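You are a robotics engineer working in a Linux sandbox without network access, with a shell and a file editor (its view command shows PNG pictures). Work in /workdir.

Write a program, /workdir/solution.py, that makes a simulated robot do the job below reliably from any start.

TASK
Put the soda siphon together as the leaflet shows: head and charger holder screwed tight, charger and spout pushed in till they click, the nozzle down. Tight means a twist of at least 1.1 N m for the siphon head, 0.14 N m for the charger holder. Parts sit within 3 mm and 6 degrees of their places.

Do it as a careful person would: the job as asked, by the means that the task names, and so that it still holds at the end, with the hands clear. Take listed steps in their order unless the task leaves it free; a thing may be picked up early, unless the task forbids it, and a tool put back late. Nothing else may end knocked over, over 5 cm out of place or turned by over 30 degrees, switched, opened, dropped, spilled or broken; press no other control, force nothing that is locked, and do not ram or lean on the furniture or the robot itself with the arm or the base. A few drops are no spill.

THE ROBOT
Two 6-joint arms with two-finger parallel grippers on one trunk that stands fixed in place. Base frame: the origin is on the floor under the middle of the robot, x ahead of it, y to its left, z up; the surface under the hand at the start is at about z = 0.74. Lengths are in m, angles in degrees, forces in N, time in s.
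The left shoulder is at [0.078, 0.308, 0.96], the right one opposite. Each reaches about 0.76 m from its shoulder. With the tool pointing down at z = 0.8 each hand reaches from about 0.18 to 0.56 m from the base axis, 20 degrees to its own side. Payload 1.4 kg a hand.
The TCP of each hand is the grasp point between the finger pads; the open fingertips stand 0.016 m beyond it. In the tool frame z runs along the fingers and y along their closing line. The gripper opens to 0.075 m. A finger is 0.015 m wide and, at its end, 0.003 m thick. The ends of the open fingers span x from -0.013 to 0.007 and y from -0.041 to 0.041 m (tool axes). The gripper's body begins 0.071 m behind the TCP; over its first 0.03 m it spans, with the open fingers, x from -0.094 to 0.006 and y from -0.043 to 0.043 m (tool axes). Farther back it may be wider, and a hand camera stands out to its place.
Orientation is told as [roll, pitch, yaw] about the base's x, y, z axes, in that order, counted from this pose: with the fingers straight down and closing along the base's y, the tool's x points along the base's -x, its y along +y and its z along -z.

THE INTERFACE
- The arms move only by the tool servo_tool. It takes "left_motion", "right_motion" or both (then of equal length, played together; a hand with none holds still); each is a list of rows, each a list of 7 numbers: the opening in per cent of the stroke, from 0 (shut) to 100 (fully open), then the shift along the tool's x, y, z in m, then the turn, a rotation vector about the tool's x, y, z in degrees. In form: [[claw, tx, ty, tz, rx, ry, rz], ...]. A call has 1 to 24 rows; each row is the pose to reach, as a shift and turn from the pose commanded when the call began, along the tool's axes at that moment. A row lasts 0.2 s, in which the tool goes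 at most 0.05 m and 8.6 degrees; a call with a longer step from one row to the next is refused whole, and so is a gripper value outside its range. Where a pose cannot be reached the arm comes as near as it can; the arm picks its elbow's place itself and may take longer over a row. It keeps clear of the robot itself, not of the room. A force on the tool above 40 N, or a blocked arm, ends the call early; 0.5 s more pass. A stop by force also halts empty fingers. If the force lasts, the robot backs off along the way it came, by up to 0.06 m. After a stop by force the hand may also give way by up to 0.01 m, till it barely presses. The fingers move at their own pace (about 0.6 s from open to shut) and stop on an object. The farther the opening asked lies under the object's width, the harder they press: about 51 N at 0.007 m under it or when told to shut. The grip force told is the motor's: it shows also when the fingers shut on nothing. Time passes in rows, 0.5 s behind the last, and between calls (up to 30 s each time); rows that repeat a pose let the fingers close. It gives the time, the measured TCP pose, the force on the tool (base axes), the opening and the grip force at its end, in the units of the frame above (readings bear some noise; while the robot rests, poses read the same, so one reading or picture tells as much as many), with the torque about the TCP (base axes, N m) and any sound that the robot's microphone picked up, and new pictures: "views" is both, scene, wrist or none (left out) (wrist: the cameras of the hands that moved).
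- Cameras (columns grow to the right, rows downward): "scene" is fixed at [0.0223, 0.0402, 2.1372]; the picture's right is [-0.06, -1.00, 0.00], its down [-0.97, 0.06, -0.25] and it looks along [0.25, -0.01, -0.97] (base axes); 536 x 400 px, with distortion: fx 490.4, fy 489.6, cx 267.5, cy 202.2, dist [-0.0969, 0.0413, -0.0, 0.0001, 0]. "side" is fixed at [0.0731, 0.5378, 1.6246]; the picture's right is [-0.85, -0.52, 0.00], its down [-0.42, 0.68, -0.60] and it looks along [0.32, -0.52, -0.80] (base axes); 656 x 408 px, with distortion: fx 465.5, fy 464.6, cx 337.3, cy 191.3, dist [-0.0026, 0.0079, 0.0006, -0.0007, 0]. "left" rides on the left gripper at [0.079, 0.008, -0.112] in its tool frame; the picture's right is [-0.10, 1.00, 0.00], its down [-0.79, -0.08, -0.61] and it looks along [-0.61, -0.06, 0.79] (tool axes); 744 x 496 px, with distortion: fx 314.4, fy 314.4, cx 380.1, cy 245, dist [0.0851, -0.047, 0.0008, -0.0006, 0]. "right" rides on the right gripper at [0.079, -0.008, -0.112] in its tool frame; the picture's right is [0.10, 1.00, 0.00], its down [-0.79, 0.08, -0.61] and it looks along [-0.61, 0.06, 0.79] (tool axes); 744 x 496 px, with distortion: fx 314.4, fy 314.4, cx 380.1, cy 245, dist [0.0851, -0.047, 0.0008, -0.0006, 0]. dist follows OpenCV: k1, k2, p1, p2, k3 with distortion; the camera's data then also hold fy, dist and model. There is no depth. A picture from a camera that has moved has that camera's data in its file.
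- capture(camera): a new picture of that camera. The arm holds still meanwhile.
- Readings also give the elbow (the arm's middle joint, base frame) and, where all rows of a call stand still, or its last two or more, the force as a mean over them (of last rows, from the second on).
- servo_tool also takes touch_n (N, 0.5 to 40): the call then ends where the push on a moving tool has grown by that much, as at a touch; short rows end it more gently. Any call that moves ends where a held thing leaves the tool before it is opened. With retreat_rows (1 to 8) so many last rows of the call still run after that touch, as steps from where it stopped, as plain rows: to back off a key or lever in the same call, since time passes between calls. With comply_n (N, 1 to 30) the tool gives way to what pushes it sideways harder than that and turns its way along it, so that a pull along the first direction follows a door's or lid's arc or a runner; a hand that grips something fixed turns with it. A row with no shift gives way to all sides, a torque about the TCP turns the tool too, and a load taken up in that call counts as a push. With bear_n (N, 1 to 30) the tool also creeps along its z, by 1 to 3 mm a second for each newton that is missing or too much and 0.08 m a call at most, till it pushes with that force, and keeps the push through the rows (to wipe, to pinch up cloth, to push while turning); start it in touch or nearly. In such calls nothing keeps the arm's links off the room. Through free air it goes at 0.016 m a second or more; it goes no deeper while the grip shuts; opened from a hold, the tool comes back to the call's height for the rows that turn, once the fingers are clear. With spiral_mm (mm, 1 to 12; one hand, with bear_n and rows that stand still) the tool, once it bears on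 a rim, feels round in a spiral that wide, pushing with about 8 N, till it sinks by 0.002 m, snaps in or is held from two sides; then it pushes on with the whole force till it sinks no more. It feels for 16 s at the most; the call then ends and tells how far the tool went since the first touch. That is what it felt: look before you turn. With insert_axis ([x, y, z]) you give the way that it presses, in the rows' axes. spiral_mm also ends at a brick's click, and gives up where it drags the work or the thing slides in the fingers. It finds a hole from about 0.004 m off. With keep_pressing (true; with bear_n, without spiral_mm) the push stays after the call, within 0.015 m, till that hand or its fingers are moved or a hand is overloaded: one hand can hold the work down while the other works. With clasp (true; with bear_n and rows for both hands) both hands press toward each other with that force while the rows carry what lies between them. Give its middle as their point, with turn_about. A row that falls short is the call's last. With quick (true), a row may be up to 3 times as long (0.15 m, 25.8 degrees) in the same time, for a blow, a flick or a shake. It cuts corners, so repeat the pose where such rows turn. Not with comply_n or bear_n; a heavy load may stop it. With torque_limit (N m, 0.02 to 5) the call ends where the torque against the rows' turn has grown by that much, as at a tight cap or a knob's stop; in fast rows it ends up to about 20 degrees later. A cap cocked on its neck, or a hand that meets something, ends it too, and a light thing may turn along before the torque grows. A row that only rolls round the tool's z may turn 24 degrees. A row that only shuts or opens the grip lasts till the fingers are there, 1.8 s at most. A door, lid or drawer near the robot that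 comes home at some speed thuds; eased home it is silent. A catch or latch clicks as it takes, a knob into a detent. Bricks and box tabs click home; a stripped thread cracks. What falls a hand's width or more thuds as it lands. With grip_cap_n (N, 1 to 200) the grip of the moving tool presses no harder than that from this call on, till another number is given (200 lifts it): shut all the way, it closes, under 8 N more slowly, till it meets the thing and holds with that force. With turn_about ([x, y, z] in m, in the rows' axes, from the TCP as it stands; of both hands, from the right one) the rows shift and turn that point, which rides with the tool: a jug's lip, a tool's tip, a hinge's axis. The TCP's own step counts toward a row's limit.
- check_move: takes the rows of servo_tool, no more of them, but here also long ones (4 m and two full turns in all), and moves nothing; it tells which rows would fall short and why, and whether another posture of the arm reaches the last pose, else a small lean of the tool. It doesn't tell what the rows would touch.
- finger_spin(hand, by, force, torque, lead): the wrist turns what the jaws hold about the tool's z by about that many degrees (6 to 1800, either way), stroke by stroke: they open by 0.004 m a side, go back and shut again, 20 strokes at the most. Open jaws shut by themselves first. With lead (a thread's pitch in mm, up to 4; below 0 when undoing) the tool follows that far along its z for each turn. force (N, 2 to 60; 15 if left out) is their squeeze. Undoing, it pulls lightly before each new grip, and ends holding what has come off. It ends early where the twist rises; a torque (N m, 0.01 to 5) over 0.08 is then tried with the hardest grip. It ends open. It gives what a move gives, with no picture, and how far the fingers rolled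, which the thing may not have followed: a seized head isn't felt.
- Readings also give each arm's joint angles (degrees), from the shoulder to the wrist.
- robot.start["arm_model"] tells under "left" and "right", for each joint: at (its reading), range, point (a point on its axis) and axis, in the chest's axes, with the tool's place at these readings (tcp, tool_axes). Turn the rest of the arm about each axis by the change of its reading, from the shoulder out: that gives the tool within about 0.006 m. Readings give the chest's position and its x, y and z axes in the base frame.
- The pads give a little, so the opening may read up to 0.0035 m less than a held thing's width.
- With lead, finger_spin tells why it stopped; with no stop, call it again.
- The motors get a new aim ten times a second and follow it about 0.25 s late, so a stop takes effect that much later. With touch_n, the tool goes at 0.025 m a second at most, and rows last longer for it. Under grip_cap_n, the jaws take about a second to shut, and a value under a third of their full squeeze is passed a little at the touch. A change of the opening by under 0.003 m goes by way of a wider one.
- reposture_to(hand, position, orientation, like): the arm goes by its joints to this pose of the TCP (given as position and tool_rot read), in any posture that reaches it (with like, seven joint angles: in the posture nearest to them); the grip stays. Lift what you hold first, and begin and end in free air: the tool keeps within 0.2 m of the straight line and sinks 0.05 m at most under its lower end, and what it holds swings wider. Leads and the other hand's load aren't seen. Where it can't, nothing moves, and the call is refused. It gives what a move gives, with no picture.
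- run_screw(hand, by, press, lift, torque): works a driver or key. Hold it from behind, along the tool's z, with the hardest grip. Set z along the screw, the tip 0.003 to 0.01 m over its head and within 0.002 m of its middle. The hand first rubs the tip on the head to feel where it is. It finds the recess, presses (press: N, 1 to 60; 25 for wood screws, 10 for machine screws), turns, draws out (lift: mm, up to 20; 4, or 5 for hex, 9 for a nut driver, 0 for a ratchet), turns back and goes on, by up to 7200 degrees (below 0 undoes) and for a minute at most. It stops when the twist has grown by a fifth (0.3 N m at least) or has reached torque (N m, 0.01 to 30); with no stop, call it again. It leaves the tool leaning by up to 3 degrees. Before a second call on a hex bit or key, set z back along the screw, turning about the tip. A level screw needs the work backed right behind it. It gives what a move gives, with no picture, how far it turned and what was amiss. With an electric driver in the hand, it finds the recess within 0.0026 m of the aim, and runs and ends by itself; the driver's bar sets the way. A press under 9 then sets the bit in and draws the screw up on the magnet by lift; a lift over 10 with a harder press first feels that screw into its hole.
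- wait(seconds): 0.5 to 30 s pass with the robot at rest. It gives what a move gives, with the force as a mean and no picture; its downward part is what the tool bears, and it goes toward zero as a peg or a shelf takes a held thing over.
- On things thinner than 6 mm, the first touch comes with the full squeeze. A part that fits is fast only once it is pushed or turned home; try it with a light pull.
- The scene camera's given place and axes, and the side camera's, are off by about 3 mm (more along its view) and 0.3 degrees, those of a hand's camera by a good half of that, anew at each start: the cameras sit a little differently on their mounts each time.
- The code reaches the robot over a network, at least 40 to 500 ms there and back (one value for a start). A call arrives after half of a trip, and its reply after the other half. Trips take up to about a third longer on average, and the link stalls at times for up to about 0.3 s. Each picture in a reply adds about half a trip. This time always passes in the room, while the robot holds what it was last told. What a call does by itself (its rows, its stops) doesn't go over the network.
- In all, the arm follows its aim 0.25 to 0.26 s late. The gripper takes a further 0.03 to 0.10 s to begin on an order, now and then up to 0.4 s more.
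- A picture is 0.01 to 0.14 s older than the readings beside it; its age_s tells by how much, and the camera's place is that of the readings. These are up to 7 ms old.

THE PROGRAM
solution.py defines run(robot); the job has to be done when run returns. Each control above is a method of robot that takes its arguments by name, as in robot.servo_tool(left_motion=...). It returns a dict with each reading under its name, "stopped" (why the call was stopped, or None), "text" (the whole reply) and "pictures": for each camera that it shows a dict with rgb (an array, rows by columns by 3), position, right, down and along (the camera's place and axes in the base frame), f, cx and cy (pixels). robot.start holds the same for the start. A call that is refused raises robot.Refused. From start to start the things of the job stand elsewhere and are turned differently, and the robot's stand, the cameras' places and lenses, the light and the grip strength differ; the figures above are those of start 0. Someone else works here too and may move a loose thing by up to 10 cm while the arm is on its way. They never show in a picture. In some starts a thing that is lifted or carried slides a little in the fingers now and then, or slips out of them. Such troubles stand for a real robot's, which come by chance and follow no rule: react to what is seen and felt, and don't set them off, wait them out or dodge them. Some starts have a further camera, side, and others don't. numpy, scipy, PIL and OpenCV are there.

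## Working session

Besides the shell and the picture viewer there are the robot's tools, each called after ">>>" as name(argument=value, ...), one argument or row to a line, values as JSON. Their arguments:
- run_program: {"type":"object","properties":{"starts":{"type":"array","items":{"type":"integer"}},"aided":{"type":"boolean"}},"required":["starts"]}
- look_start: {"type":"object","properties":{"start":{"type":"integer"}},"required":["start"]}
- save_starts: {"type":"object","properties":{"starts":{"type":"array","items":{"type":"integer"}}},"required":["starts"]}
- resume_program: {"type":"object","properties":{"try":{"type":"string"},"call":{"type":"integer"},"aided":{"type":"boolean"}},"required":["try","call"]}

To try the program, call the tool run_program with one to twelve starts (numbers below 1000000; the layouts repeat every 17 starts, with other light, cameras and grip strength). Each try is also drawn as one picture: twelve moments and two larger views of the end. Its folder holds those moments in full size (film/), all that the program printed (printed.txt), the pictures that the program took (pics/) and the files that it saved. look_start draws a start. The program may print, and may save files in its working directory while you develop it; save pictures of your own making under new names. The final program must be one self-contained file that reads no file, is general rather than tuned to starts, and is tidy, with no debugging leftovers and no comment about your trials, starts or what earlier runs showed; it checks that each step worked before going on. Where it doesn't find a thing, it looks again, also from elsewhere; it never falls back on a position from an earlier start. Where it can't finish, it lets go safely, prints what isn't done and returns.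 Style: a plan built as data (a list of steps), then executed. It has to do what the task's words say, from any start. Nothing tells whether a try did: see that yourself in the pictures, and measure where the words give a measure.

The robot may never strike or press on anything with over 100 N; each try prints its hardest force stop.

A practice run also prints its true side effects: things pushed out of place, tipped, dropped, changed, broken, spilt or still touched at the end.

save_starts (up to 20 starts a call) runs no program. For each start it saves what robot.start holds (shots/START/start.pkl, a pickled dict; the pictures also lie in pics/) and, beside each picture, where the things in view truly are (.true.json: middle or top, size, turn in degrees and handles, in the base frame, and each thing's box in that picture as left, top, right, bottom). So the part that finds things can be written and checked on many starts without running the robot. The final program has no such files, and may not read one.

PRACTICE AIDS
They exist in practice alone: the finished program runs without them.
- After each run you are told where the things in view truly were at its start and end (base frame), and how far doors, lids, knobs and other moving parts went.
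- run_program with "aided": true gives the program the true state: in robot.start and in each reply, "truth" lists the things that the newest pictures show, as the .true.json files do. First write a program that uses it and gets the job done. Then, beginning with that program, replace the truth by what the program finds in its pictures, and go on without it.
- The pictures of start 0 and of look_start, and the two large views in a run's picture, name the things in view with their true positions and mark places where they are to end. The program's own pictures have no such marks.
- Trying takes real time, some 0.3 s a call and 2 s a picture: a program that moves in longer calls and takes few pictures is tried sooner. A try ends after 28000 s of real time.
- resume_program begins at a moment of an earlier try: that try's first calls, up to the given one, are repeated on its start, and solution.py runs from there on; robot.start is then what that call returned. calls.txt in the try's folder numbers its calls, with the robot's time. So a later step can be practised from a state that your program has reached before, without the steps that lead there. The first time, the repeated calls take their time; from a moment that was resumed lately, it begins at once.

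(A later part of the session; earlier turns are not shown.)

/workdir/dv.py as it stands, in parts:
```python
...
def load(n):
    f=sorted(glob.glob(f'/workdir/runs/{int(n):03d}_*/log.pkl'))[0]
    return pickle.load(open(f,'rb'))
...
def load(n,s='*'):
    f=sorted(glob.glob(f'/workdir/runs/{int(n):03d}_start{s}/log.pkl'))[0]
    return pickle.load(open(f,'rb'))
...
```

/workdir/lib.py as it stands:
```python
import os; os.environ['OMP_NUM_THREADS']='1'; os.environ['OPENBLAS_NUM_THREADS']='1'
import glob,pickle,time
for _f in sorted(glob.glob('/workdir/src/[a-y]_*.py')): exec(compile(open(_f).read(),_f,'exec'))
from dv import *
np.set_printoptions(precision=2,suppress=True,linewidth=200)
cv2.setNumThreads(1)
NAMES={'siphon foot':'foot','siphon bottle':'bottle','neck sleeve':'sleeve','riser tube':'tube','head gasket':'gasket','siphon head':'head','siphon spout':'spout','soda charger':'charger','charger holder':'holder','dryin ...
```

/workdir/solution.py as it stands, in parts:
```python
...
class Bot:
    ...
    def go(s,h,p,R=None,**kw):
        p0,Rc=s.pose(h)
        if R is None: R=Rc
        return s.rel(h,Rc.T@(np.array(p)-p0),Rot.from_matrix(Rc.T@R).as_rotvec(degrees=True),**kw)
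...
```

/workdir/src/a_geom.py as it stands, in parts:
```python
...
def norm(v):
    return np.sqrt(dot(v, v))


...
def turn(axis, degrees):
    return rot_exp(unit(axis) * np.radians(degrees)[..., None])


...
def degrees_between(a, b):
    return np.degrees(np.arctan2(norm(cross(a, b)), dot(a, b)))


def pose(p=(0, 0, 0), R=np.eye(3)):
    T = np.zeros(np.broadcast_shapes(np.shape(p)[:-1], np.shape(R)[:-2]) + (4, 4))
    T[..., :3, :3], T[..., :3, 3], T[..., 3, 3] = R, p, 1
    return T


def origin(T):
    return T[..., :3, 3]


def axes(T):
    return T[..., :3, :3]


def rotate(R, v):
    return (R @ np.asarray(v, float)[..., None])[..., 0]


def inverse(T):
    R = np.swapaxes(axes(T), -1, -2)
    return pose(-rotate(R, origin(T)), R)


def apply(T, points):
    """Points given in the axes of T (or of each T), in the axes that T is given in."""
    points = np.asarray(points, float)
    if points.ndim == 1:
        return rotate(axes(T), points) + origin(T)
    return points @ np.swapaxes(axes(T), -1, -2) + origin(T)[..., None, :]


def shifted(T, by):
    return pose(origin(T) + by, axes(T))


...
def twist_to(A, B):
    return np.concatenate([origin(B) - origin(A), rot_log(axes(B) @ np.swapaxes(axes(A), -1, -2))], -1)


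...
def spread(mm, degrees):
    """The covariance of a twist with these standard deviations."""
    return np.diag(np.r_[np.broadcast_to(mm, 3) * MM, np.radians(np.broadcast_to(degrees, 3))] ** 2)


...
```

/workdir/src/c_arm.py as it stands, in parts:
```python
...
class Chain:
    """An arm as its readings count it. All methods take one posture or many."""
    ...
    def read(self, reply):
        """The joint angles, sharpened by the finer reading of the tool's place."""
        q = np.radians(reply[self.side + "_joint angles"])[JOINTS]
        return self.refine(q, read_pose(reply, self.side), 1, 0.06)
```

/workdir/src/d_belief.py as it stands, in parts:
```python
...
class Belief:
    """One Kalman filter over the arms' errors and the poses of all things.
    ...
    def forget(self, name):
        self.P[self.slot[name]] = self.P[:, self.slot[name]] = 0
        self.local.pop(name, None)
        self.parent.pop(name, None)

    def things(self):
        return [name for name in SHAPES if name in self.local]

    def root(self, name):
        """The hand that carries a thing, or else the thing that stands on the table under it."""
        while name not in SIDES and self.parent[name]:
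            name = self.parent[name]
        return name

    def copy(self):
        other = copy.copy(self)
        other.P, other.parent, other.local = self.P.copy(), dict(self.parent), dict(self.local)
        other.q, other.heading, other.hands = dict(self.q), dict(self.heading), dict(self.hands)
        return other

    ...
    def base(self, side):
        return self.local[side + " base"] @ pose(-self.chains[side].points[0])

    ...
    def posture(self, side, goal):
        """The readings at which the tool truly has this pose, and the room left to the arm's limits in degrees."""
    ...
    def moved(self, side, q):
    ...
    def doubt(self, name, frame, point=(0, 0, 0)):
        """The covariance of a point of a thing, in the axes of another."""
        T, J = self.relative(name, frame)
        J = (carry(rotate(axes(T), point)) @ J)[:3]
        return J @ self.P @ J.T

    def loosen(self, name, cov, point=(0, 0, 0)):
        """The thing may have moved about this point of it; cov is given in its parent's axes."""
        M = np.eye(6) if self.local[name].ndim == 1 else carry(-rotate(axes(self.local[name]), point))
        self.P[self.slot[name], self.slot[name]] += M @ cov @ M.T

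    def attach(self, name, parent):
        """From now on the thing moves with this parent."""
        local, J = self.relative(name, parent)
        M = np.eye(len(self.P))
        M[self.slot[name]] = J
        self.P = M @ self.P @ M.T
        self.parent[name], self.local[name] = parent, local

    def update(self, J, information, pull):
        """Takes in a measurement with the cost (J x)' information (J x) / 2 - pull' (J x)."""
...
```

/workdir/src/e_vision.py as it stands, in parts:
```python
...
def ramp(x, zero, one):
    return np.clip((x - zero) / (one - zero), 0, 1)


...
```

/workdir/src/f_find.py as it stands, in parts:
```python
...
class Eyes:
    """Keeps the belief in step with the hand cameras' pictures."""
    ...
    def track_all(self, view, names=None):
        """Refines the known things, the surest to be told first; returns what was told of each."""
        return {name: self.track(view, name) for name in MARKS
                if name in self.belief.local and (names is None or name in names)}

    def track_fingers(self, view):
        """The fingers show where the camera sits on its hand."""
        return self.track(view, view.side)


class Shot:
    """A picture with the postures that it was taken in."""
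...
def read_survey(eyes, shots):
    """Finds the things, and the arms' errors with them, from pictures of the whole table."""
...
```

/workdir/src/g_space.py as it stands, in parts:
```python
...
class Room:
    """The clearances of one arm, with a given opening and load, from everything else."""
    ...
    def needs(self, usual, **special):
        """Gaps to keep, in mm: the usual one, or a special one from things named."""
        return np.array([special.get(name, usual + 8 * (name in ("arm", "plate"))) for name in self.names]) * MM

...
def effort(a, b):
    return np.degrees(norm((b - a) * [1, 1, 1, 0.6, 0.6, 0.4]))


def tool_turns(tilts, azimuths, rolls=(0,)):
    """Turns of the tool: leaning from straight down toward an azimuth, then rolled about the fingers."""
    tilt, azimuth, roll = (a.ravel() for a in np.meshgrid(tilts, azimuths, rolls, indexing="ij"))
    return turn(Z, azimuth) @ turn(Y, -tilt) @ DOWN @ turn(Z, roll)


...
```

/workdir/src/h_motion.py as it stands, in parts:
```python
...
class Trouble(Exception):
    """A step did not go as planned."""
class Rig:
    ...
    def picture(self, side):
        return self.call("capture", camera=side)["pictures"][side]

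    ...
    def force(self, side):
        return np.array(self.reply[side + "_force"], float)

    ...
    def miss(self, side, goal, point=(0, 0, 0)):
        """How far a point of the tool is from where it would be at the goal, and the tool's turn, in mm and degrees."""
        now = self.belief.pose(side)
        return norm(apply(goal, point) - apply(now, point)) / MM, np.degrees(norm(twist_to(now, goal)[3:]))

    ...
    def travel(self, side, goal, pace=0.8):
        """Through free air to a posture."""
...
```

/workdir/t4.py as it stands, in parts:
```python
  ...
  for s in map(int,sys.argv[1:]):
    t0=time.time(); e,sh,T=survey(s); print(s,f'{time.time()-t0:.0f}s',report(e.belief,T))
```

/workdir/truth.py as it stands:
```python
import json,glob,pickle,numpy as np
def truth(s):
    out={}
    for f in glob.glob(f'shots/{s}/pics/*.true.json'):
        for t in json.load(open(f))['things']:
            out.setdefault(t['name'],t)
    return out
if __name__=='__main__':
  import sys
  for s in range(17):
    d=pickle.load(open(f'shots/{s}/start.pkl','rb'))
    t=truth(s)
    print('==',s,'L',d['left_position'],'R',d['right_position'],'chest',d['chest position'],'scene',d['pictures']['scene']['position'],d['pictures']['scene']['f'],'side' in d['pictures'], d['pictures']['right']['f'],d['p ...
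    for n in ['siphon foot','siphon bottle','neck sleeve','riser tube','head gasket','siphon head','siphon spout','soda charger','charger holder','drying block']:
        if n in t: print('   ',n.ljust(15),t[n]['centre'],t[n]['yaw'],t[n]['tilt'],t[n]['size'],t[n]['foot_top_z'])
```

```bash
cd /workdir && cat > src/i_plan.py <<'E'


# ---------------------------------------------------------------- the parts, and where to take them

@dataclasses.dataclass(frozen=True)
class Grip:
    """The middle between the fingers' contacts, the width there and how far the fingertips
    reach past it, in mm; and the leans of the tool that suit it, in degrees."""
    at: tuple
    width: float
    bite: float
    tilts: tuple
    cost: float = 0.0

    def grasp(self, tilt, flip):
        """The tool's pose in the part's axes. A shallow bite is taken with the fingers' leading corner."""
        R = tool_turns([tilt], [0], [flip])[0]
        corner = max(5.5 - self.bite, 0) * np.clip(-4 * R[2, 0], -1, 1)
        return pose(np.array(self.at) * MM, R) @ pose(np.array([-corner, 0, self.bite - 16]) * MM)


@dataclasses.dataclass(frozen=True)
class Part:
    """How a part is held and how it goes on its base. It enters along its own axis `way`, over `entry` mm,
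    and is let go `over` mm short of its seat; below 0 it is pressed."""
    grips: tuple
    base: str = None
    seat: np.ndarray = None
    entry: float = 0.0
    over: float = 0.0
    way: tuple = (0, 0, -1)
    round: bool = True


def seat(x, y, z, yaw=0):
    return pose(np.array([x, y, z]) * MM, turn(Z, yaw))


PARTS = {
    "foot": Part((Grip((0, 35.5, 16), 7, 5.5, (0, 15, 30)),)),
    "bottle": Part((Grip((0, 0, 154), 35.2, 10, (0, 10, 20, 30, 45)), Grip((0, 0, 85), 59.6, 14, (60, 75, 90), 3)),
                   "foot", seat(0, 0, 3), 19, -3),
    "sleeve": Part((Grip((0, 0, 53), 35.2, 5, (0, 10, 20, 30, 45, 60, 75)),), "bottle", seat(0, 0, 115), 50, 4),
    "tube": Part((Grip((0, 0, 152.5), 29.6, 5, (20, 30, 40, 50, 60, 70)),), "sleeve", seat(0, 0, -94), 150, 6),
    "gasket": Part((Grip((0, 0, 3.6), 32, 2.2, (0, 10, 20, 30)),), "tube", seat(0, 0, 155), 16, 0.5),
    "head": Part((Grip((0, 0, 46.5), 36, 4, (0, 10, -10, 20, -20, 30, -30)),), "bottle", seat(0, 0, 155), 37, -2,
                 round=False),
    "spout": Part((Grip((-17, 0, 0), 16.2, 5, (0, 15, -15, 30, -30, 45, -45)),), "head", seat(0, -32.3, 45, 90), 12, 0,
                  (1, 0, 0), False),
    "charger": Part((Grip((0, 0, 42), 17.8, 14, (0, 10, 20, 30, 45)), Grip((0, 0, 45), 17.8, 6.5, (30, 45, 60, 75), 1)),
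                    "head", seat(52, 0, 45), 10, 0),
    "holder": Part((Grip((0, 0, 48), 30.2, 13, (0, 10, 20, 30, 45, 60, 75)),), "head", seat(52, 0, 44), 67, 0),
}
SPINS = pose(R=turn(Z, np.arange(0, 360, 15)))
STAND_OFF = 0.055
HOVER = 0.018
PARKED = {side: pose((0.25, 0.35 * OUTWARD[side], 1.0), tool_turns([8], [0])[0]) for side in SIDES}


def backed(tool, distance):
    return tool @ pose(-distance * Z)


def opening(grip):
    return min(STROKE, (grip.width + 20) * MM)


def grasp_kinds(name):
    """Each grip of a part at each lean, with the camera to either side: grips, tool poses and costs."""
    kinds = [(grip, tilt, flip) for grip in PARTS[name].grips for tilt in grip.tilts for flip in (0, 180)]
    across = pose(R=turn(Z, 90 * (name == "head")))
    return ([k[0] for k in kinds], across @ np.array([grip.grasp(tilt, flip) for grip, tilt, flip in kinds]),
            np.array([grip.cost + abs(tilt) / 15 for grip, tilt, _ in kinds]))


def rate(room, tools, loaded=True, **near):
    """A cost for each row of tool poses; infinite where one is out of reach or too near to something.
    Things named may come as near as given, in mm."""
    q, free = room.belief.posture(room.side, tools)
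    free = free.min(-1)
    cost, chosen = np.full(free.shape, np.inf), free > 2
    if chosen.any():
        gaps = room.gaps(q[chosen].reshape(-1, 6), loaded).reshape(chosen.sum(), tools.shape[-3], -1).min(1)
        least, easy = room.needs(4, **near), room.needs(22, **{name: gap + 0.1 for name, gap in near.items()})
        cost[chosen] = np.where((gaps >= least).all(1), 5 * ramp(free[chosen], 14, 2) ** 2
                                + 6 * (ramp(gaps, easy, least) ** 2).sum(1), np.inf)
    return cost


def stack_of(belief, name):
    """The thing and all that stands or falls with it."""
    return [other for other in belief.things() if belief.root(other) == belief.root(name)]


def room_for(rig, side, belief=None, **options):
    """The room as it will be with the other arm out of the way, unless that arm is holding something."""
    belief, other = (belief or rig.belief).copy(), OTHER[side]
    if other not in map(belief.root, belief.things()):
        belief.moved(other, belief.posture(other, PARKED[other])[0])
    return Room(belief, rig.widths, side, **options)


def rate_picks(rig, side, name, grips, grasps, belief=None):
    """Costs and tool poses, by kind of grasp and by turn about the part."""
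    T = (belief or rig.belief).pose(name)
    level = np.degrees(np.arctan2(T[2, 1], T[2, 0]))
    spins = pose(R=turn(Z, level)) @ SPINS if PARTS[name].round else np.eye(4)[None]
    tools = T @ spins @ grasps[:, None]
    cost = np.full(tools.shape[:2], np.inf)
    for grip in set(grips):
        chosen = np.array([g is grip for g in grips])
        room = room_for(rig, side, belief, width=opening(grip))
        own = tools[chosen]
        near = {"table": 0.3, name: 0.5, **({"block": 0.5} if name == "spout" else {})}
        cost[chosen] = rate(room, np.stack([own, backed(own, STAND_OFF), shifted(own, 0.045 * Z)], 2), **near)
    lying = abs(T[2, 2]) < 0.7
    return cost + lying * 40 * np.abs(tools[..., 2, 1]), tools


def rate_placings(rig, side, name, grips, grasps, goals, entry, belief=None):
    """Costs by kind of grasp and by pose that the part may be put in."""
    belief, part = belief or rig.belief, PARTS[name]
    tools = goals @ grasps[:, None]
    out = -rotate(axes(goals), part.way) * (entry * MM + HOVER)
    near = {other: -2.5 for other in stack_of(belief, part.base) if part.base} if entry else {}
    cost = np.full(tools.shape[:2], np.inf)
    for grip in set(grips):
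        chosen = np.array([g is grip for g in grips])
        room = room_for(rig, side, belief, width=(grip.width + 12) * MM, without=[name])
        own = tools[chosen]
        stations = np.stack([own, shifted(own, out / 2), shifted(own, out), backed(own, 0.04)], 2)
        cost[chosen] = rate(room, stations, table=0.3, **near)
    return cost


@dataclasses.dataclass
class Choice:
    cost: float
    side: str
    grip: Grip
    grasp: np.ndarray
    goal: int


def choose(rig, name, goals, entry, belief=None, sides=SIDES):
    """The best hand and grasp to take a part and put it in one of the goal poses."""
    belief = belief or rig.belief
    grips, grasps, extra = grasp_kinds(name)
    choices = []
    for side in sides:
        picks, tools = rate_picks(rig, side, name, grips, grasps, belief)
        placings = rate_placings(rig, side, name, grips, grasps, goals, entry, belief)
        total = extra + picks.min(1) + placings.min(1)
        kind = total.argmin()
        grasp = inverse(belief.pose(name)) @ tools[kind, picks[kind].argmin()]
        choices.append(Choice(total[kind], side, grips[kind], grasp, placings[kind].argmin()))
    return min(choices, key=lambda choice: choice.cost)


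def seats_of(belief, name):
    """All poses in which a part sits on its base."""
    part = PARTS[name]
    return belief.pose(part.base) @ part.seat @ (np.eye(4)[None] if name == "spout" else SPINS)
E
cat > t7.py <<'E'
from lib import *
from truth import truth
import sys,types
def true_belief(s):
    st=pickle.load(open(f'shots/{s}/start.pkl','rb')); ch={h:Chain(st,h) for h in SIDES}; b=Belief(ch)
    for h in SIDES: b.moved(h,b.posture(h,PARKED[h])[0])
    for n,t in truth(s).items():
        if n not in NAMES: continue
        n=NAMES[n]; c=np.array(t['centre']); R=turn(Z,t['yaw'])
        if n=='leaflet': T=pose((c[0]-0.085,c[1],TABLE))
        elif n=='tube':
            R=R@turn(Y,t['tilt']); T=pose(c-R@np.array([0,0,.09]),R); T[2,3]=TABLE+(0.004 if t['tilt']>50 else 0.007)
        else:
            k={'head':(19.5e-3,12.8e-3,.034),'spout':(-.0155,0,-.0095)}.get(n,SHAPES[n].centre); T=pose(c-R@np.array(k),R)
            if n!='spout': T[2,3]=TABLE
            else: T[2,3]=TABLE+0.047
        b.put(n,T,spread(1,1))
    return types.SimpleNamespace(belief=b,widths={h:0.075 for h in SIDES})
def tilt(c): return degrees_between(c.grasp[:3,2],-Z)*(1 if c.grasp[2,0]<0 else -1)
if __name__=='__main__':
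  for s in range(17):
    rig=true_belief(s); b=rig.belief; t0=time.time(); line=f'{s:2d} '
    b.put('foot',pose((float(sys.argv[1]),float(sys.argv[2]),TABLE)),spread(1,1))
    for n in list(PARTS)[1:]:
        if n not in b.local: line+=f'{n[:4]} ?    '; continue
        g=seats_of(b,n)
        if n=='spout': g=b.pose('head')@SPINS@PARTS[n].seat
        c=choose(rig,n,g,PARTS[n].entry); line+=f'{n[:4]} {c.side[0]}{tilt(c):4.0f} {c.cost:4.1f} | '
        b.put(n,inverse(b.pose(PARTS[n].base))@(g[c.goal] if n!='spout' else b.pose('head')@PARTS[n].seat),spread(1,1),PARTS[n].base)
    print(line,f'{time.time()-t0:.0f}s')
E
python3 t7.py 0.32 -0.02
```

```text
 0 bott l  -0  0.2 | slee l -10  1.3 | tube l -60 19.5 | gask l  10  0.7 | head l  -0  inf | spou r  15  1.0 | char r  20  1.3 | hold r  30  2.0 |  5s
 1 bott l  -0  0.0 | slee l  -0  inf | tube l  30  2.0 | gask l  10  0.7 | head r  20  1.3 | spou r -15  1.0 | char r  60  7.4 | hold r  30  2.0 |  8s
 2 bott r  -0  0.0 | slee r  10  0.7 | tube l  20  inf | gask l  10  0.7 | head r  20  1.3 | spou r  15  1.0 | char r  20  1.3 | hold r  30  2.0 |  4s
 3 bott l  -0  0.0 | slee r -10  1.2 | tube r -70  6.3 | gask l  10  0.7 | head r -20  1.3 | spou r  15  1.0 | char r  20  1.3 | hold r  30  2.0 |  9s
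 4 bott l  10  1.0 | slee l -10  3.1 | tube r -40  3.3 | gask l  10  0.7 | head r  20  1.3 | spou r  15  1.0 | char l -30  4.0 | hold r -30  3.5 |  8s
 5 bott l  20  1.3 | slee r  10  0.8 | tube l  20  inf | gask l  10  0.7 | head l  -0  inf | spou r  15  1.0 | char r -20  2.7 | hold r  30  2.0 |  4s
 6 bott l  -0  0.0 | slee r  10  0.7 | tube l  20  inf | gask l  10  0.7 | head r  20  1.3 | spou r  15  1.0 | char r  20  1.3 | hold r  30  2.0 |  5s
 7 bott l  -0  0.3 | slee r  10  0.7 | tube l  20  inf | gask r  -0  1.1 | head l  -0  inf | spou r  15  1.0 | char r  20  1.3 | hold r  30  2.2 |  7s
 8 bott l  10  1.1 | slee r  10  0.7 | tube l  20  inf | gask l  10  0.7 | head r  20  1.3 | spou r  15  1.0 | char r  20  1.3 | hold r  30  2.0 |  5s
 9 bott l  -0  0.0 | slee r  10  0.8 | tube l  50  3.3 | gask l  10  0.7 | head r  20  1.3 | spou r  15  1.0 | char r  20  1.3 | hold r  30  2.0 |  3s
10 bott l -10  0.9 | slee l -10  1.2 | tube l  20  inf | gask l  10  0.7 | head r  20  1.3 | spou r  15  1.0 | char r  20  1.3 | hold r  30  2.0 |  3s
11 bott l  -0  0.0 | slee r -20  1.7 | tube l  20  inf | gask l  10  0.7 | head r  20  1.3 | spou r -15  1.1 | char r  20  1.3 | hold r  30  2.0 |  6s
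12 bott l  -0  0.0 | slee l -10  1.2 | tube l  20  inf | gask l -30  2.2 | head r  20  1.3 | spou r  15  1.0 | char l -45  5.2 | hold r  30  2.0 |  5s
13 bott l  -0  0.0 | slee r  10  0.7 | tube l  20  inf | gask r  10  0.7 | head r  20  1.3 | spou r  15  1.0 | char r -20  2.0 | hold l  -0  inf |  4s
14 bott l  10  0.7 | slee l  -0  inf | tube l  20  inf | gask l  10  0.7 | head r  20  1.3 | spou r -15  1.0 | char r  20  1.3 | hold r  30  2.0 |  3s
15 bott l  -0  0.0 | slee r -10  1.5 | tube l  50  6.9 | gask l -30  2.2 | head r -10  1.7 | spou r  15  1.0 | char r  10  1.3 | hold l  -0  inf |  5s
16 bott r  -0  0.0 | slee r  10  0.8 | tube l  20  inf | gask l  -0  inf | head r  20  1.3 | spou r  15  1.0 | char r  20  1.3 | hold r  30  2.0 |  4s
```

```bash
cd /workdir && cat > t8.py <<'E'
from t7 import *
tl=(20,30,40,50,60,70,80,90,100,110)
PARTS['tube']=dataclasses.replace(PARTS['tube'],grips=(Grip((0,0,152.5),29.6,5,tl),))
grips,grasps,extra=grasp_kinds('tube')
f=lambda a:' '.join('  .' if not np.isfinite(x) else f'{x:3.0f}' for x in a)
print('      ',f(np.array(tl)),' | ',f(np.array(tl)))
for s in range(17):
    rig=true_belief(s); b=rig.belief
    for n in ('foot','bottle','sleeve'): b.forget(n)
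    for h in SIDES:
        p=rate_picks(rig,h,'tube',grips,grasps)[0].min(1)
        if np.isfinite(p).any(): print(f'{s:2d} {h[0]}  ',f(p[::2]),' | ',f(p[1::2]),(apply(b.pose('tube'),(0,0,.152))[:2]*100).round(),round(np.degrees(np.arctan2(*(-b.pose('tube')[1::-1,2])))))
rig=true_belief(0); b=rig.belief
for n in MARKS: b.forget(n)
for x,y in [(0.26,0),(0.32,0),(0.38,0),(0.44,0),(0.32,-0.08),(0.38,-0.08),(0.32,0.08),(0.38,0.08)]:
    b.put('bottle',pose((x,y,TABLE+.003)),spread(1,1)); b.put('sleeve',PARTS['sleeve'].seat,spread(1,1),'bottle')
    p=rate_placings(rig,'right','tube',grips,grasps,seats_of(b,'tube'),150).min(1); print('place ',f(p[::2]),' | ',f(p[1::2]),x,y)
E
python3 t8.py
```

```text
        20  30  40  50  60  70  80  90 100 110  |   20  30  40  50  60  70  80  90 100 110
 0 l     .   .   .   .   .   .   .   .   .   .  |    .   .   .   .   0   0  10  14   .   . [49.  2.] 8
 0 r     .   .   .   .   .   .   .   .   .   .  |    .   .   .   .   0   1   .   .   .   . [49.  2.] 8
 1 l     0   0   0   0   0   0   1   8   .   .  |    0   0   0   0   0   0   1   .   .   . [ 38. -14.] -118
 1 r     0   0   0   0   0   0   0   0   0   .  |    2   0   0   0   0   0   0   0   5   . [ 38. -14.] -118
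 2 r     .   .   .   .   .   .   .   6   2   .  |    .   .   .   .   .   .   .   .   .   . [ 31. -29.] 155
 3 l     .   .   .   .   .   .   .   5  11   .  |    .   .   .   .   .   .   .   .   .   . [ 27. -14.] 139
 3 r     .   .   .   .   .  13   4  11  16   .  |    .   .   .   .  12   2   3  12   .   . [ 27. -14.] 139
 4 r     .   .   .   .   .   .   .   .   .   .  |    .   .   0   0   0   0   0   0  11   . [ 45. -48.] 3
 5 r     .   .   .   .   .   .   .   .   .   .  |    .   .   .   .   .   .   .   6  21   . [ 22. -21.] 18
 6 l     .   .   .   1   0   0   0   0   1   5  |    .   .   .   5   1   0   0   1   0   0 [33. -2.] -148
 6 r     .   .   .   .   .  16   0   0   1   1  |    .   .   .   .   .   .   .   .   .   . [33. -2.] -148
 7 l     .   .   .   .   .   .   .   .   .  17  |    .   .   .   .   .   .   .   5   0   0 [23. -9.] 35
 7 r     .   .   .   .   .   .   .   .   .   .  |    .   .   .   .   .   .   .   5   0   0 [23. -9.] 35
 8 l     .   .   .   3   4  14   .   .   .   .  |    .   .   1   0   0   0   0   0   1  10 [32. -4.] -106
 8 r     .   .   .   .   .   0   0   0   0   0  |    .   .   .   .   .   .   .   .   .   . [32. -4.] -106
 9 l     .   .   .   0   0   0   1   4   .   .  |    .   .   0   0   0   0   0   0   0  10 [47. 14.] -84
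 9 r     .   .   .   .   .   .   .   .   .  10  |    .   .   .   .   .   .   .   .   .   . [47. 14.] -84
10 l     .   .   .   .   .   .   .   .   .  16  |    .   .   .   .   .   .   .   .   .   . [54. -0.] 137
10 r     .   .   .   .   .   .   .   .  16  16  |    .   .   .   .   .   .   .   .  16  16 [54. -0.] 137
11 r     .   .   .   .   .   .   .   .   5   3  |    .   .   .   .   .   .   .   .   .  20 [ 49. -14.] 150
13 l     .   .   .   .   .   .   .   .   4   2  |    .   .   .   .   .   .   .   .   .   . [48. -1.] -173
13 r     .   .   .   .   .   .   .   .   4   2  |    .   .   .   .   .   .   .   .   .   . [48. -1.] -173
14 r     .   .   .   .   .   .   .   .   .  10  |    .   .   .   .   .   .   .   .   .   . [58. -4.] 161
15 l     .   .   .   0   0   0   0   1   4   .  |    .   .   0   0   0   0   0   0   0   4 [38.  2.] -109
15 r     .   .   .   .   .   .   3   0   0   0  |    .   .   .   .   .   .   .   .   .   . [38.  2.] -109
place    4   0   0   0   0   0   0   .   .   .  |    .   3   0   0   1   1   2   .   .   . 0.26 0
place    .   0   0   0   0   0   0   .   .   .  |    .   3   0   0   0   2   .   .   .   . 0.32 0
place    .   0   0   0   0   0   0   1   .   .  |    .   .   1   0   0   0   2   .   .   . 0.38 0
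place    .   .   0   0   0   0   0   0   .   .  |    .   .   .   .   3   0   1   .   .   . 0.44 0
place    3   0   0   0   0   0   0   .   .   .  |    .   2   0   0   0   3   .   .   .   . 0.32 -0.08
place    .   0   0   0   0   0   0   3   .   .  |    .   3   0   0   0   0   .   .   .   . 0.38 -0.08
place    .   3   0   0   0   0   0   0   .   .  |    .   .   2   2   0   0   2   .   .   . 0.32 0.08
place    .   .   0   0   0   0   0   0   .   .  |    .   .   3   4   1   0   .   .   .   . 0.38 0.08
```

```bash
cd /workdir && cat > src/j_job.py <<'E'


# ---------------------------------------------------------------- looking round

SURVEY = [(0.25, 0.32, 0, 0), (0.38, 0.33, 12, 0), (0.38, 0.17, 15, 30), (0.26, 0.13, 0, 10)]
RESTLESS = spread((0.25, 0.25, 0.02), (0.02, 0.02, 0.1))
PUSHED = spread((2.5, 2.5, 0.1), (0.1, 0.1, 2))
SLIPPED = spread(1.2, 2.5)


def park(rig, side):
    goal = rig.belief.posture(side, PARKED[side])[0]
    if effort(rig.belief.q[side], goal) > 8:
        rig.travel(side, goal)


def survey(rig):
    """Both hands photograph the table in turn."""
    belief, shots = rig.belief, []
    for side in sorted(SIDES, key=lambda s: -abs(belief.pose(s)[1, 3])):
        park(rig, side)
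    for side in SIDES:
        for x, y, tilt, yaw in SURVEY:
            tool = pose((x, y * OUTWARD[side], 0.99), tool_turns([tilt], [-yaw * OUTWARD[side]])[0])
            rig.travel(side, belief.posture(side, tool)[0])
            shots.append(Shot(rig.eyes, side, rig.picture(side)))
        park(rig, side)
    read_survey(rig.eyes, shots)


def look(rig, side):
    """Takes a picture and brings the belief up to date; tells of each thing whether it was seen."""
    belief = rig.belief
    view = rig.eyes.view(side, rig.picture(side))
    for name in belief.things():
        if belief.parent[name] is None and name != "leaflet":
            belief.loosen(name, RESTLESS)
    rig.eyes.track_fingers(view)
    return rig.eyes.track_all(view)


# ---------------------------------------------------------------- taking and putting

def stand(belief, name):
    """The thing stands upright on the table."""
    belief.tie(name, None, (0, 0, 0), (0, 0, TABLE), [2], 0.1, (Z, Z), 0.1)


def grasp(rig, name, choice):
    """Brings the open hand to a part, watching it, and shuts the fingers on it."""
    belief, side, grip = rig.belief, choice.side, choice.grip
    tool = lambda back: backed(belief.pose(name) @ choice.grasp, back)
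    rig.claw[side] = opening(grip) / STROKE * 100
    rig.travel(side, belief.posture(side, tool(STAND_OFF))[0])
    belief.loosen(belief.root(name), PUSHED)
    if not look(rig, side)[name]:
        raise Trouble(f"the {name} is not where it was")
    rig.go(side, tool(0.012), pace=0.35)
    if look(rig, side)[name] is False:
        raise Trouble(f"the {name} is not where it was")
    rig.go(side, tool(0), mm=0.8, pace=0.2)
    rig.grip(side, 0)
    if not -5 < rig.widths[side] / MM - grip.width < 2.5:
        raise Trouble(f"the fingers did not close on the {name}")


def take(rig, name, choice):
    belief, side = rig.belief, choice.side
    grasp(rig, name, choice)
    contact = inverse(belief.pose(name)) @ belief.pose(side) @ inverse(choice.grasp) @ belief.pose(name)
    middle = apply(choice.grasp, (0, 0, (16 - choice.grip.bite) * MM))
    belief.attach(name, side)
    belief.loosen(name, spread((0.7, 3, 0.5), (2, 1, 2)), middle)
    belief.tie(name, side, middle, (0, 0, 0), [1], 0.3)
    rig.go(side, shifted(belief.pose(side), 0.045 * Z), pace=0.3)
    check_hold(rig, side, name, choice.grip)


def check_hold(rig, side, name, grip):
    belief = rig.belief
    belief.loosen(name, SLIPPED, apply(inverse(belief.local[name]), (0, 0, (16 - grip.bite) * MM)))
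    if rig.widths[side] / MM < grip.width - 6:
        raise Trouble(f"the {name} has slipped out")
    return look(rig, side)


def hover(rig, side, name, grip, frame, seats, entry):
    """Carries a held part to just before the best of its seats; returns the tool's pose as a function of the way left."""
    belief, part = rig.belief, PARTS[name]
    cost = rate_placings(rig, side, name, [grip], inverse(belief.local[name])[None], belief.pose(frame) @ seats, entry)[0]
    if not np.isfinite(cost.min()):
        raise Trouble(f"the {name} cannot be put down as it is held")
    chosen = seats[cost.argmin()]
    out = -np.array(part.way) if entry else axes(chosen).T @ Z
    tool = lambda left: belief.pose(frame) @ chosen @ pose(out * left * MM) @ inverse(belief.local[name])
    rig.travel(side, belief.posture(side, tool(entry + HOVER / MM))[0])
    if frame:
        belief.loosen(belief.root(frame), PUSHED)
    check_hold(rig, side, name, grip)
    return tool


def line_up(rig, side, name, tool, left):
    """Moves and looks until the part's leading end is before its seat."""
    belief = rig.belief
    for _ in range(4):
        tip = origin(belief.local[name])
        rig.go(side, tool(left), mm=0.5, pace=0.3, point=tip)
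        look(rig, side)
        off, angle = rig.miss(side, tool(left), origin(belief.local[name]))
        if off < 0.9 and angle < 1.5:
            return


def let_go(rig, side, name, grip, frame):
    belief = rig.belief
    belief.attach(name, frame)
    rig.grip(side, (grip.width + 12) * MM)
    rig.go(side, backed(belief.pose(side), 0.04), pace=0.3)


def set_down(rig, side, name, grip, goals):
    belief = rig.belief
    tool = hover(rig, side, name, grip, None, goals, 0)
    rig.go(side, tool(4), mm=1, pace=0.3)
    rig.go(side, tool(-1), pace=0.15, free=False)
    let_go(rig, side, name, grip, None)
    belief.loosen(name, spread(2, 3))
    if goals[0][2, 2] > 0.99:
        stand(belief, name)
    look(rig, side)


def insert(rig, side, name, grip):
    belief, part = rig.belief, PARTS[name]
    seats = part.seat @ (np.eye(4)[None] if name == "spout" else SPINS)
    tool = hover(rig, side, name, grip, part.base, seats, part.entry)
    line_up(rig, side, name, tool, part.entry + 4)
    rig.go(side, tool(part.entry - 8), pace=0.12, free=False)
    look(rig, side)
    rig.go(side, tool(part.over), pace=0.25, free=False)
    look(rig, side)
    let_go(rig, side, name, grip, part.base)
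    belief.loosen(name, spread((1, 1, 6), 2))
    look(rig, side)


def fit(rig, name):
    belief = rig.belief
    choice = choose(rig, name, seats_of(belief, name), PARTS[name].entry)
    if not np.isfinite(choice.cost):
        raise Trouble(f"no hand can take the {name} to its place")
    park(rig, OTHER[choice.side])
    take(rig, name, choice)
    insert(rig, choice.side, name, choice.grip)


def free_spots(belief, name, spots):
    """For each spot, the gap that the thing would have there to all others."""
    others = [other for other in belief.things() if other not in stack_of(belief, name)]
    balls = SHAPES[name].filling
    centres = apply(spots, balls[:, :3])
    return np.min([SHAPES[other].gap(belief.pose(other), centres, balls[:, 3], 0.15).min(1) for other in others], 0)


def centre_foot(rig):
    belief = rig.belief
    x, y = (a.ravel() for a in np.meshgrid(np.arange(0.27, 0.43, 0.01), np.arange(-0.07, 0.07, 0.01)))
    spots = pose(np.c_[x, y, 0 * x + TABLE])
    cost = 10 * ramp(free_spots(belief, "foot", spots), 0.07, 0) ** 2 + norm(np.c_[x - 0.32, y + 0.02]) / 0.04
    goals = spots[cost.argmin()] @ SPINS
    choice = choose(rig, "foot", goals, 0)
    park(rig, OTHER[choice.side])
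    take(rig, "foot", choice)
    set_down(rig, choice.side, "foot", choice.grip, goals)
E
cat > src/k_main.py <<'E'


PLAN = [
    (survey,),
    (centre_foot,),
    (fit, "bottle"),
    (fit, "sleeve"),
    (fit, "tube"),
    (fit, "gasket"),
    (fit, "head"),
]


def run(robot):
    rig = Rig(robot)
    for action, *arguments in PLAN:
        action(rig, *arguments)
E
cat > dev.py <<'E'


# ================================================================ development wrapper
import os, pickle, time, traceback
np.set_printoptions(precision=1, suppress=True, linewidth=200)
cv2.setNumThreads(1)
TRUE = {'siphon foot': 'foot', 'siphon bottle': 'bottle', 'neck sleeve': 'sleeve', 'riser tube': 'tube', 'head gasket': 'gasket',
        'siphon head': 'head', 'siphon spout': 'spout', 'soda charger': 'charger', 'charger holder': 'holder', 'drying block': 'block'}
DEV = dict(calls=0, truth={}, notes=[], rig=None, log=None, pics=0)


def L(*a):
    if DEV['log'] is None: DEV['log'] = open('log.txt', 'a')
    print(*a, file=DEV['log'], flush=True)


def _call(self, name, **kw):
    reply = _call0(self, name, **kw)
    DEV['calls'] += 1
    for t in reply.get('truth') or []:
        if t['name'] in TRUE: DEV['truth'][TRUE[t['name']]] = t
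    if name != 'capture':
        sides = [s for s in SIDES if s + '_motion' in kw or kw.get('hand') == s] or SIDES
        opts = {k: v for k, v in kw.items() if not k.endswith('_motion')}
        extra = [l for l in reply['text'].split('\n') if not l.startswith(('clock', 'left_', 'right_', 'chest', 'left joints', 'right joints'))]
        L(f" #{DEV['calls']} {reply['clock']:.0f}s {name[:5]}", *[f"{s[0]} n{len(kw.get(s + '_motion', []))} p{origin(self.belief.pose(s)) * 1000} F{self.force(s)} T{np.round(reply[s + '_ft_torque'], 2).tolist()} w{self.widths[s] * 1000:.1f}/{reply[s + '_grip_force']:.0f}" for s in sides],
          opts or '', reply['stopped'] or '', ' '.join(extra)[:400])
    return reply


_call0, Rig.call = Rig.call, _call


def _go(self, side, goal, *a, **kw):
    reply = _go0(self, side, goal, *a, **kw)
    t = twist_to(goal, self.belief.pose(side))
    L(f"   go miss {t[:3] * 1000} {np.degrees(norm(t[3:])):.1f}deg")
    return reply


_go0, Rig.go = Rig.go, _go


def _note(self, view, m):
    DEV['notes'].append((m.name, m.support, norm(m.z), m.outline.uv.copy() if len(m.outline.points) else None))


Eyes.note = _note


def _look(rig, side, *a, **kw):
    DEV['notes'].clear()
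    pic0 = rig.picture
    keep = []
    rig.picture = lambda s: keep.append(pic0(s)) or keep[-1]
    before = rig.belief.copy()
    try: seen = _look0(rig, side, *a, **kw)
    finally: del rig.picture
    im = cv2.resize(keep[0]['rgb'][..., ::-1], None, fx=2, fy=2)
    for n, s, z, uv in DEV['notes']:
        if uv is not None:
            for u in uv: cv2.circle(im, tuple(np.round(2 * u + .5).astype(int).tolist()), 1, (0, 255, 0) if seen.get(n, True) else (0, 0, 255), -1)
    cv2.imwrite(f"v{DEV['calls']:03d}.jpg", im, [cv2.IMWRITE_JPEG_QUALITY, 80])
    if DEV.get('keep'): pickle.dump((before, dict(rig.widths), rig.eyes.grey, side, keep[0]), open(f"v{DEV['calls']:03d}.pkl", 'wb'))
    L(f" #{DEV['calls']} LOOK {side[0]}", ' '.join(f"{n[:4]}{'+' if seen.get(n, True) else '?' if seen[n] is None else '!'}{s:.2f}/{z:.0f}" for n, s, z, _ in DEV['notes']))
    b = rig.belief
    for n in b.things():
        if b.parent[n] in SIDES and PARTS.get(n):
            base = PARTS[n].base
            line = f"     {n} in hand {origin(b.local[n]) * 1000} ax {b.local[n][:3, 2] * 57.3}"
            if base in b.local:
                T = inverse(b.pose(base) @ PARTS[n].seat) @ b.pose(n)
                line += f" to seat {origin(T) * 1000} {degrees_between(T[:3, 2], Z):.1f}deg sd {np.sqrt(np.diag(b.doubt(n, base))) * 1000}"
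            L(line)
    return seen


_look0, look = look, _look


def true_centre(b, n):
    return apply(b.pose(n), np.array({'head': (19.5e-3, 12.8e-3, .034), 'spout': (-.0155, 0, -.0095)}.get(n, SHAPES[n].centre)))


def dump(rig):
    b = rig.belief
    for n in b.things():
        if n == 'leaflet': continue
        t = DEV['truth'].get(n)
        if b.parent[n] or n == 'foot':
            L(f"    {n} on {b.parent[n]} {origin(b.local[n]) * 1000} tilt {degrees_between(b.local[n][:3, 2], Z):.1f} yaw {np.degrees(np.arctan2(*b.pose(n)[1::-1, 0])):.0f}",
              f"true {t['centre']} z{t['foot_top_z']} tilt {t['tilt']} yaw {t['yaw']}" if t else '')


def save(rig, i):
    state = {k: v for k, v in vars(rig).items() if k not in ('robot', 'reply')}
    pickle.dump((state, DEV['calls'], DEV['truth'], i), open(f'state{i}.pkl', 'wb'))


def restore(robot, path):
    state, DEV['calls'], DEV['truth'], i = pickle.load(open(path, 'rb'))
    rig = Rig.__new__(Rig)
    vars(rig).update(state, robot=robot, reply=robot.start)
    return rig, i


def run(robot):
    t0 = time.time()
    rig, first = restore(robot, RESUME) if RESUME else (Rig(robot), 0)
    for i, (action, *arguments) in list(enumerate(PLAN))[first:]:
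        L(f"== step {i} {action.__name__} {arguments} after call {DEV['calls']} real {time.time() - t0:.0f}s cpu {time.process_time():.0f}")
        save(rig, i)
        try: action(rig, *arguments)
        except Exception as e:
            L(traceback.format_exc()); print('FAILED', i, action.__name__, arguments, repr(e)); dump(rig); return
        dump(rig)
    L(f"== end after call {DEV['calls']} real {time.time() - t0:.0f}s"); save(rig, len(PLAN))
E
cat > mk.sh <<'E'
#!/bin/bash
# mk.sh [resume state] [extra file]: development build
cd /workdir
{ echo 'import os; os.environ["OMP_NUM_THREADS"]="1"; os.environ["OPENBLAS_NUM_THREADS"]="1"'; cat src/[a-y]_*.py dev.py; echo "RESUME = '${1:+/workdir/runs/$1}'"; [ -n "$2" ] && cat $2; } > solution.py
python3 -c "import ast;ast.parse(open('solution.py').read())"
E
chmod +x mk.sh; ./mk.sh
```

```text
(no output)
```

>>> run_program(
  starts=[9],
  aided=true,
)

```text
start 9: the program crashed; ended at 0 s after 0 calls; force stops 0; side effects: none; picture: runs/007_start9/film.png
truly, at the start (base frame, m): siphon foot middle [0.353, -0.092, 0.751], turned -178.0 degrees; siphon bottle middle [0.427, 0.233, 0.822], turned 85.0 degrees; neck sleeve middle [0.356, 0.059, 0.768], turned 2.0 degrees; riser tube middle [0.474, 0.074, 0.75], turned 96.0 degrees; head gasket middle [0.452, 0.011, 0.743], turned -97.0 degrees; siphon head middle [0.501, -0.13, 0.774], turned -139.0 degrees; siphon spout middle [0.392, -0.32, 0.778], turned -90.0 degrees; soda charger middle [0.494, -0.406, 0.772], turned 161.0 degrees; charger holder middle [0.327, -0.415, 0.777], turned 116.0 degrees; ice block middle [0.31, 0.47, 0.757], turned -96.0 degrees; drying block middle [0.39, -0.27, 0.76], turned -90.0 degrees;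 gold strainer lid middle [0.415, 0.43, 0.764], turned -90.0 degrees; ice dish middle [0.31, 0.5, 0.744], turned -90.0 degrees; ice block middle [0.31, 0.53, 0.757], turned -82.0 degrees; gold shaker tin middle [0.415, 0.535, 0.795], turned -90.0 degrees; gold shaker cap middle [0.51, 0.43, 0.751], turned -90.0 degrees
truly, at the end (base frame, m): siphon foot middle [0.353, -0.092, 0.751], turned -178.0 degrees; siphon bottle middle [0.427, 0.233, 0.822], turned 85.0 degrees; neck sleeve middle [0.356, 0.059, 0.768], turned 2.0 degrees; riser tube middle [0.474, 0.074, 0.75], turned 96.0 degrees; head gasket middle [0.452, 0.011, 0.743], turned -97.0 degrees; siphon head middle [0.501, -0.13, 0.774], turned -139.0 degrees; siphon spout middle [0.392, -0.32, 0.778], turned -90.0 degrees; soda charger middle [0.494, -0.406, 0.772], turned 161.0 degrees; charger holder middle [0.327, -0.415, 0.777], turned 116.0 degrees; ice block middle [0.31, 0.47, 0.757], turned -96.0 degrees; drying block middle [0.39, -0.27, 0.76], turned -90.0 degrees; gold strainer lid middle [0.415, 0.43, 0.764], turned -90.0 degrees; ice dish middle [0.31, 0.5, 0.744], turned -90.0 degrees; ice block middle [0.31, 0.53, 0.757], turned -82.0 degrees; gold shaker tin middle [0.415, 0.535, 0.795], turned -90.0 degrees; gold shaker cap middle [0.51, 0.43, 0.751], turned -90.0 degrees
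Traceback (most recent call last):
  File "solution.py", line 1881, in run
    save(rig, i)
    ~~~~^^^^^^^^
  File "solution.py", line 1866, in save
    pickle.dump((state, DEV['calls'], DEV['truth'], i), open(f'state{i}.pkl', 'wb'))
    ~~~~~~~~~~~^^^^^^^^^^^^^^^^^^^^^^^^^^^^^^^^^^^^^^^^^^^^^^^^^^^^^^^^^^^^^^^^^^^^^
_pickle.PicklingError: Can't pickle <class '<run_path>.Chain'>: import of module '<run_path>' failed
```

```bash
cd /workdir && cat > pk.py <<'E'


class _P(pickle.Pickler):
    def persistent_id(self, o):
        if isinstance(o, type) and globals().get(o.__name__) is o and o.__module__ == Rig.__module__: return o.__name__


class _U(pickle.Unpickler):
    def persistent_load(self, n): return globals()[n]


def pdump(o, path):
    with open(path, 'wb') as f: _P(f, 2).dump(o)


def pload(path):
    with open(path, 'rb') as f: return _U(f).load()
E
python3 - <<'E'
s=open('dev.py').read()
s=s.replace("pickle.dump((before, dict(rig.widths), rig.eyes.grey, side, keep[0]), open(f\"v{DEV['calls']:03d}.pkl\", 'wb'))","pdump((before, dict(rig.widths), rig.eyes.grey, side, keep[0]), f\"v{DEV['calls']:03d}.pkl\")")
s=s.replace("pickle.dump((state, DEV['calls'], DEV['truth'], i), open(f'state{i}.pkl', 'wb'))","pdump((state, DEV['calls'], DEV['truth'], i), f'state{i}.pkl')")
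s=s.replace("pickle.load(open(path, 'rb'))","pload(path)").replace("rig=None, log=None, pics=0","rig=None, log=None, keep=True")
open('dev.py','w').write(s)
s=open('mk.sh').read().replace('dev.py;','dev.py pk.py;'); open('mk.sh','w').write(s)
s=open('lib.py').read().replace("from dv import *","from dv import *\nexec(open('/workdir/pk.py').read())"); open('lib.py','w').write(s)
E
./mk.sh; python3 -c "
from t7 import *
r=true_belief(1); pdump(r.belief,'/tmp/x.pkl'); print(pload('/tmp/x.pkl').things())"
```

```text
['foot', 'bottle', 'sleeve', 'tube', 'gasket', 'head', 'spout', 'charger', 'holder', 'block', 'leaflet']
```

>>> run_program(
  starts=[9],
  aided=true,
)

```text
start 9: the program ran to its end; ended at 173 s after 131 calls; force stops 0; side effects: none; picture: runs/008_start9/film.png
truly, at the start (base frame, m): siphon foot middle [0.353, -0.092, 0.751], turned -178.0 degrees; siphon bottle middle [0.427, 0.233, 0.822], turned 85.0 degrees; neck sleeve middle [0.356, 0.059, 0.768], turned 2.0 degrees; riser tube middle [0.474, 0.074, 0.75], turned 96.0 degrees; head gasket middle [0.452, 0.011, 0.743], turned -97.0 degrees; siphon head middle [0.501, -0.13, 0.774], turned -139.0 degrees; siphon spout middle [0.392, -0.32, 0.778], turned -90.0 degrees; soda charger middle [0.494, -0.406, 0.772], turned 161.0 degrees; charger holder middle [0.327, -0.415, 0.777], turned 116.0 degrees; ice block middle [0.31, 0.47, 0.757], turned -96.0 degrees; drying block middle [0.39, -0.27, 0.76], turned -90.0 degrees; gold strainer lid middle [0.415, 0.43, 0.764], turned -90.0 degrees; ice dish middle [0.31, 0.5, 0.744], turned -90.0 degrees; ice block middle [0.31, 0.53, 0.757], turned -82.0 degrees; gold shaker tin middle [0.415, 0.535, 0.795], turned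 -90.0 degrees; gold shaker cap middle [0.51, 0.43, 0.751], turned -90.0 degrees
truly, at the end (base frame, m): siphon foot middle [0.31, -0.056, 0.751], turned -176.0 degrees; siphon bottle middle [0.31, -0.055, 0.827], turned 42.0 degrees; neck sleeve middle [0.311, -0.055, 0.888], turned 77.0 degrees; riser tube middle [0.474, 0.074, 0.75], turned 96.0 degrees; head gasket middle [0.452, 0.011, 0.743], turned -97.0 degrees; siphon head middle [0.501, -0.13, 0.774], turned -139.0 degrees; siphon spout middle [0.392, -0.32, 0.778], turned -90.0 degrees; soda charger middle [0.494, -0.406, 0.772], turned 161.0 degrees; charger holder middle [0.327, -0.415, 0.777], turned 116.0 degrees; ice block middle [0.31, 0.47, 0.757], turned -96.0 degrees; drying block middle [0.39, -0.27, 0.76], turned -90.0 degrees; gold strainer lid middle [0.415, 0.43, 0.764], turned -90.0 degrees; ice dish middle [0.31, 0.5, 0.744], turned -90.0 degrees; gold shaker cap middle [0.51, 0.43, 0.751], turned -90.0 degrees; leaflet middle [0.694, -0.07, 0.873], turned -90.0 degrees
FAILED 4 fit ['tube'] Trouble('no hand can take the tube to its place')
```

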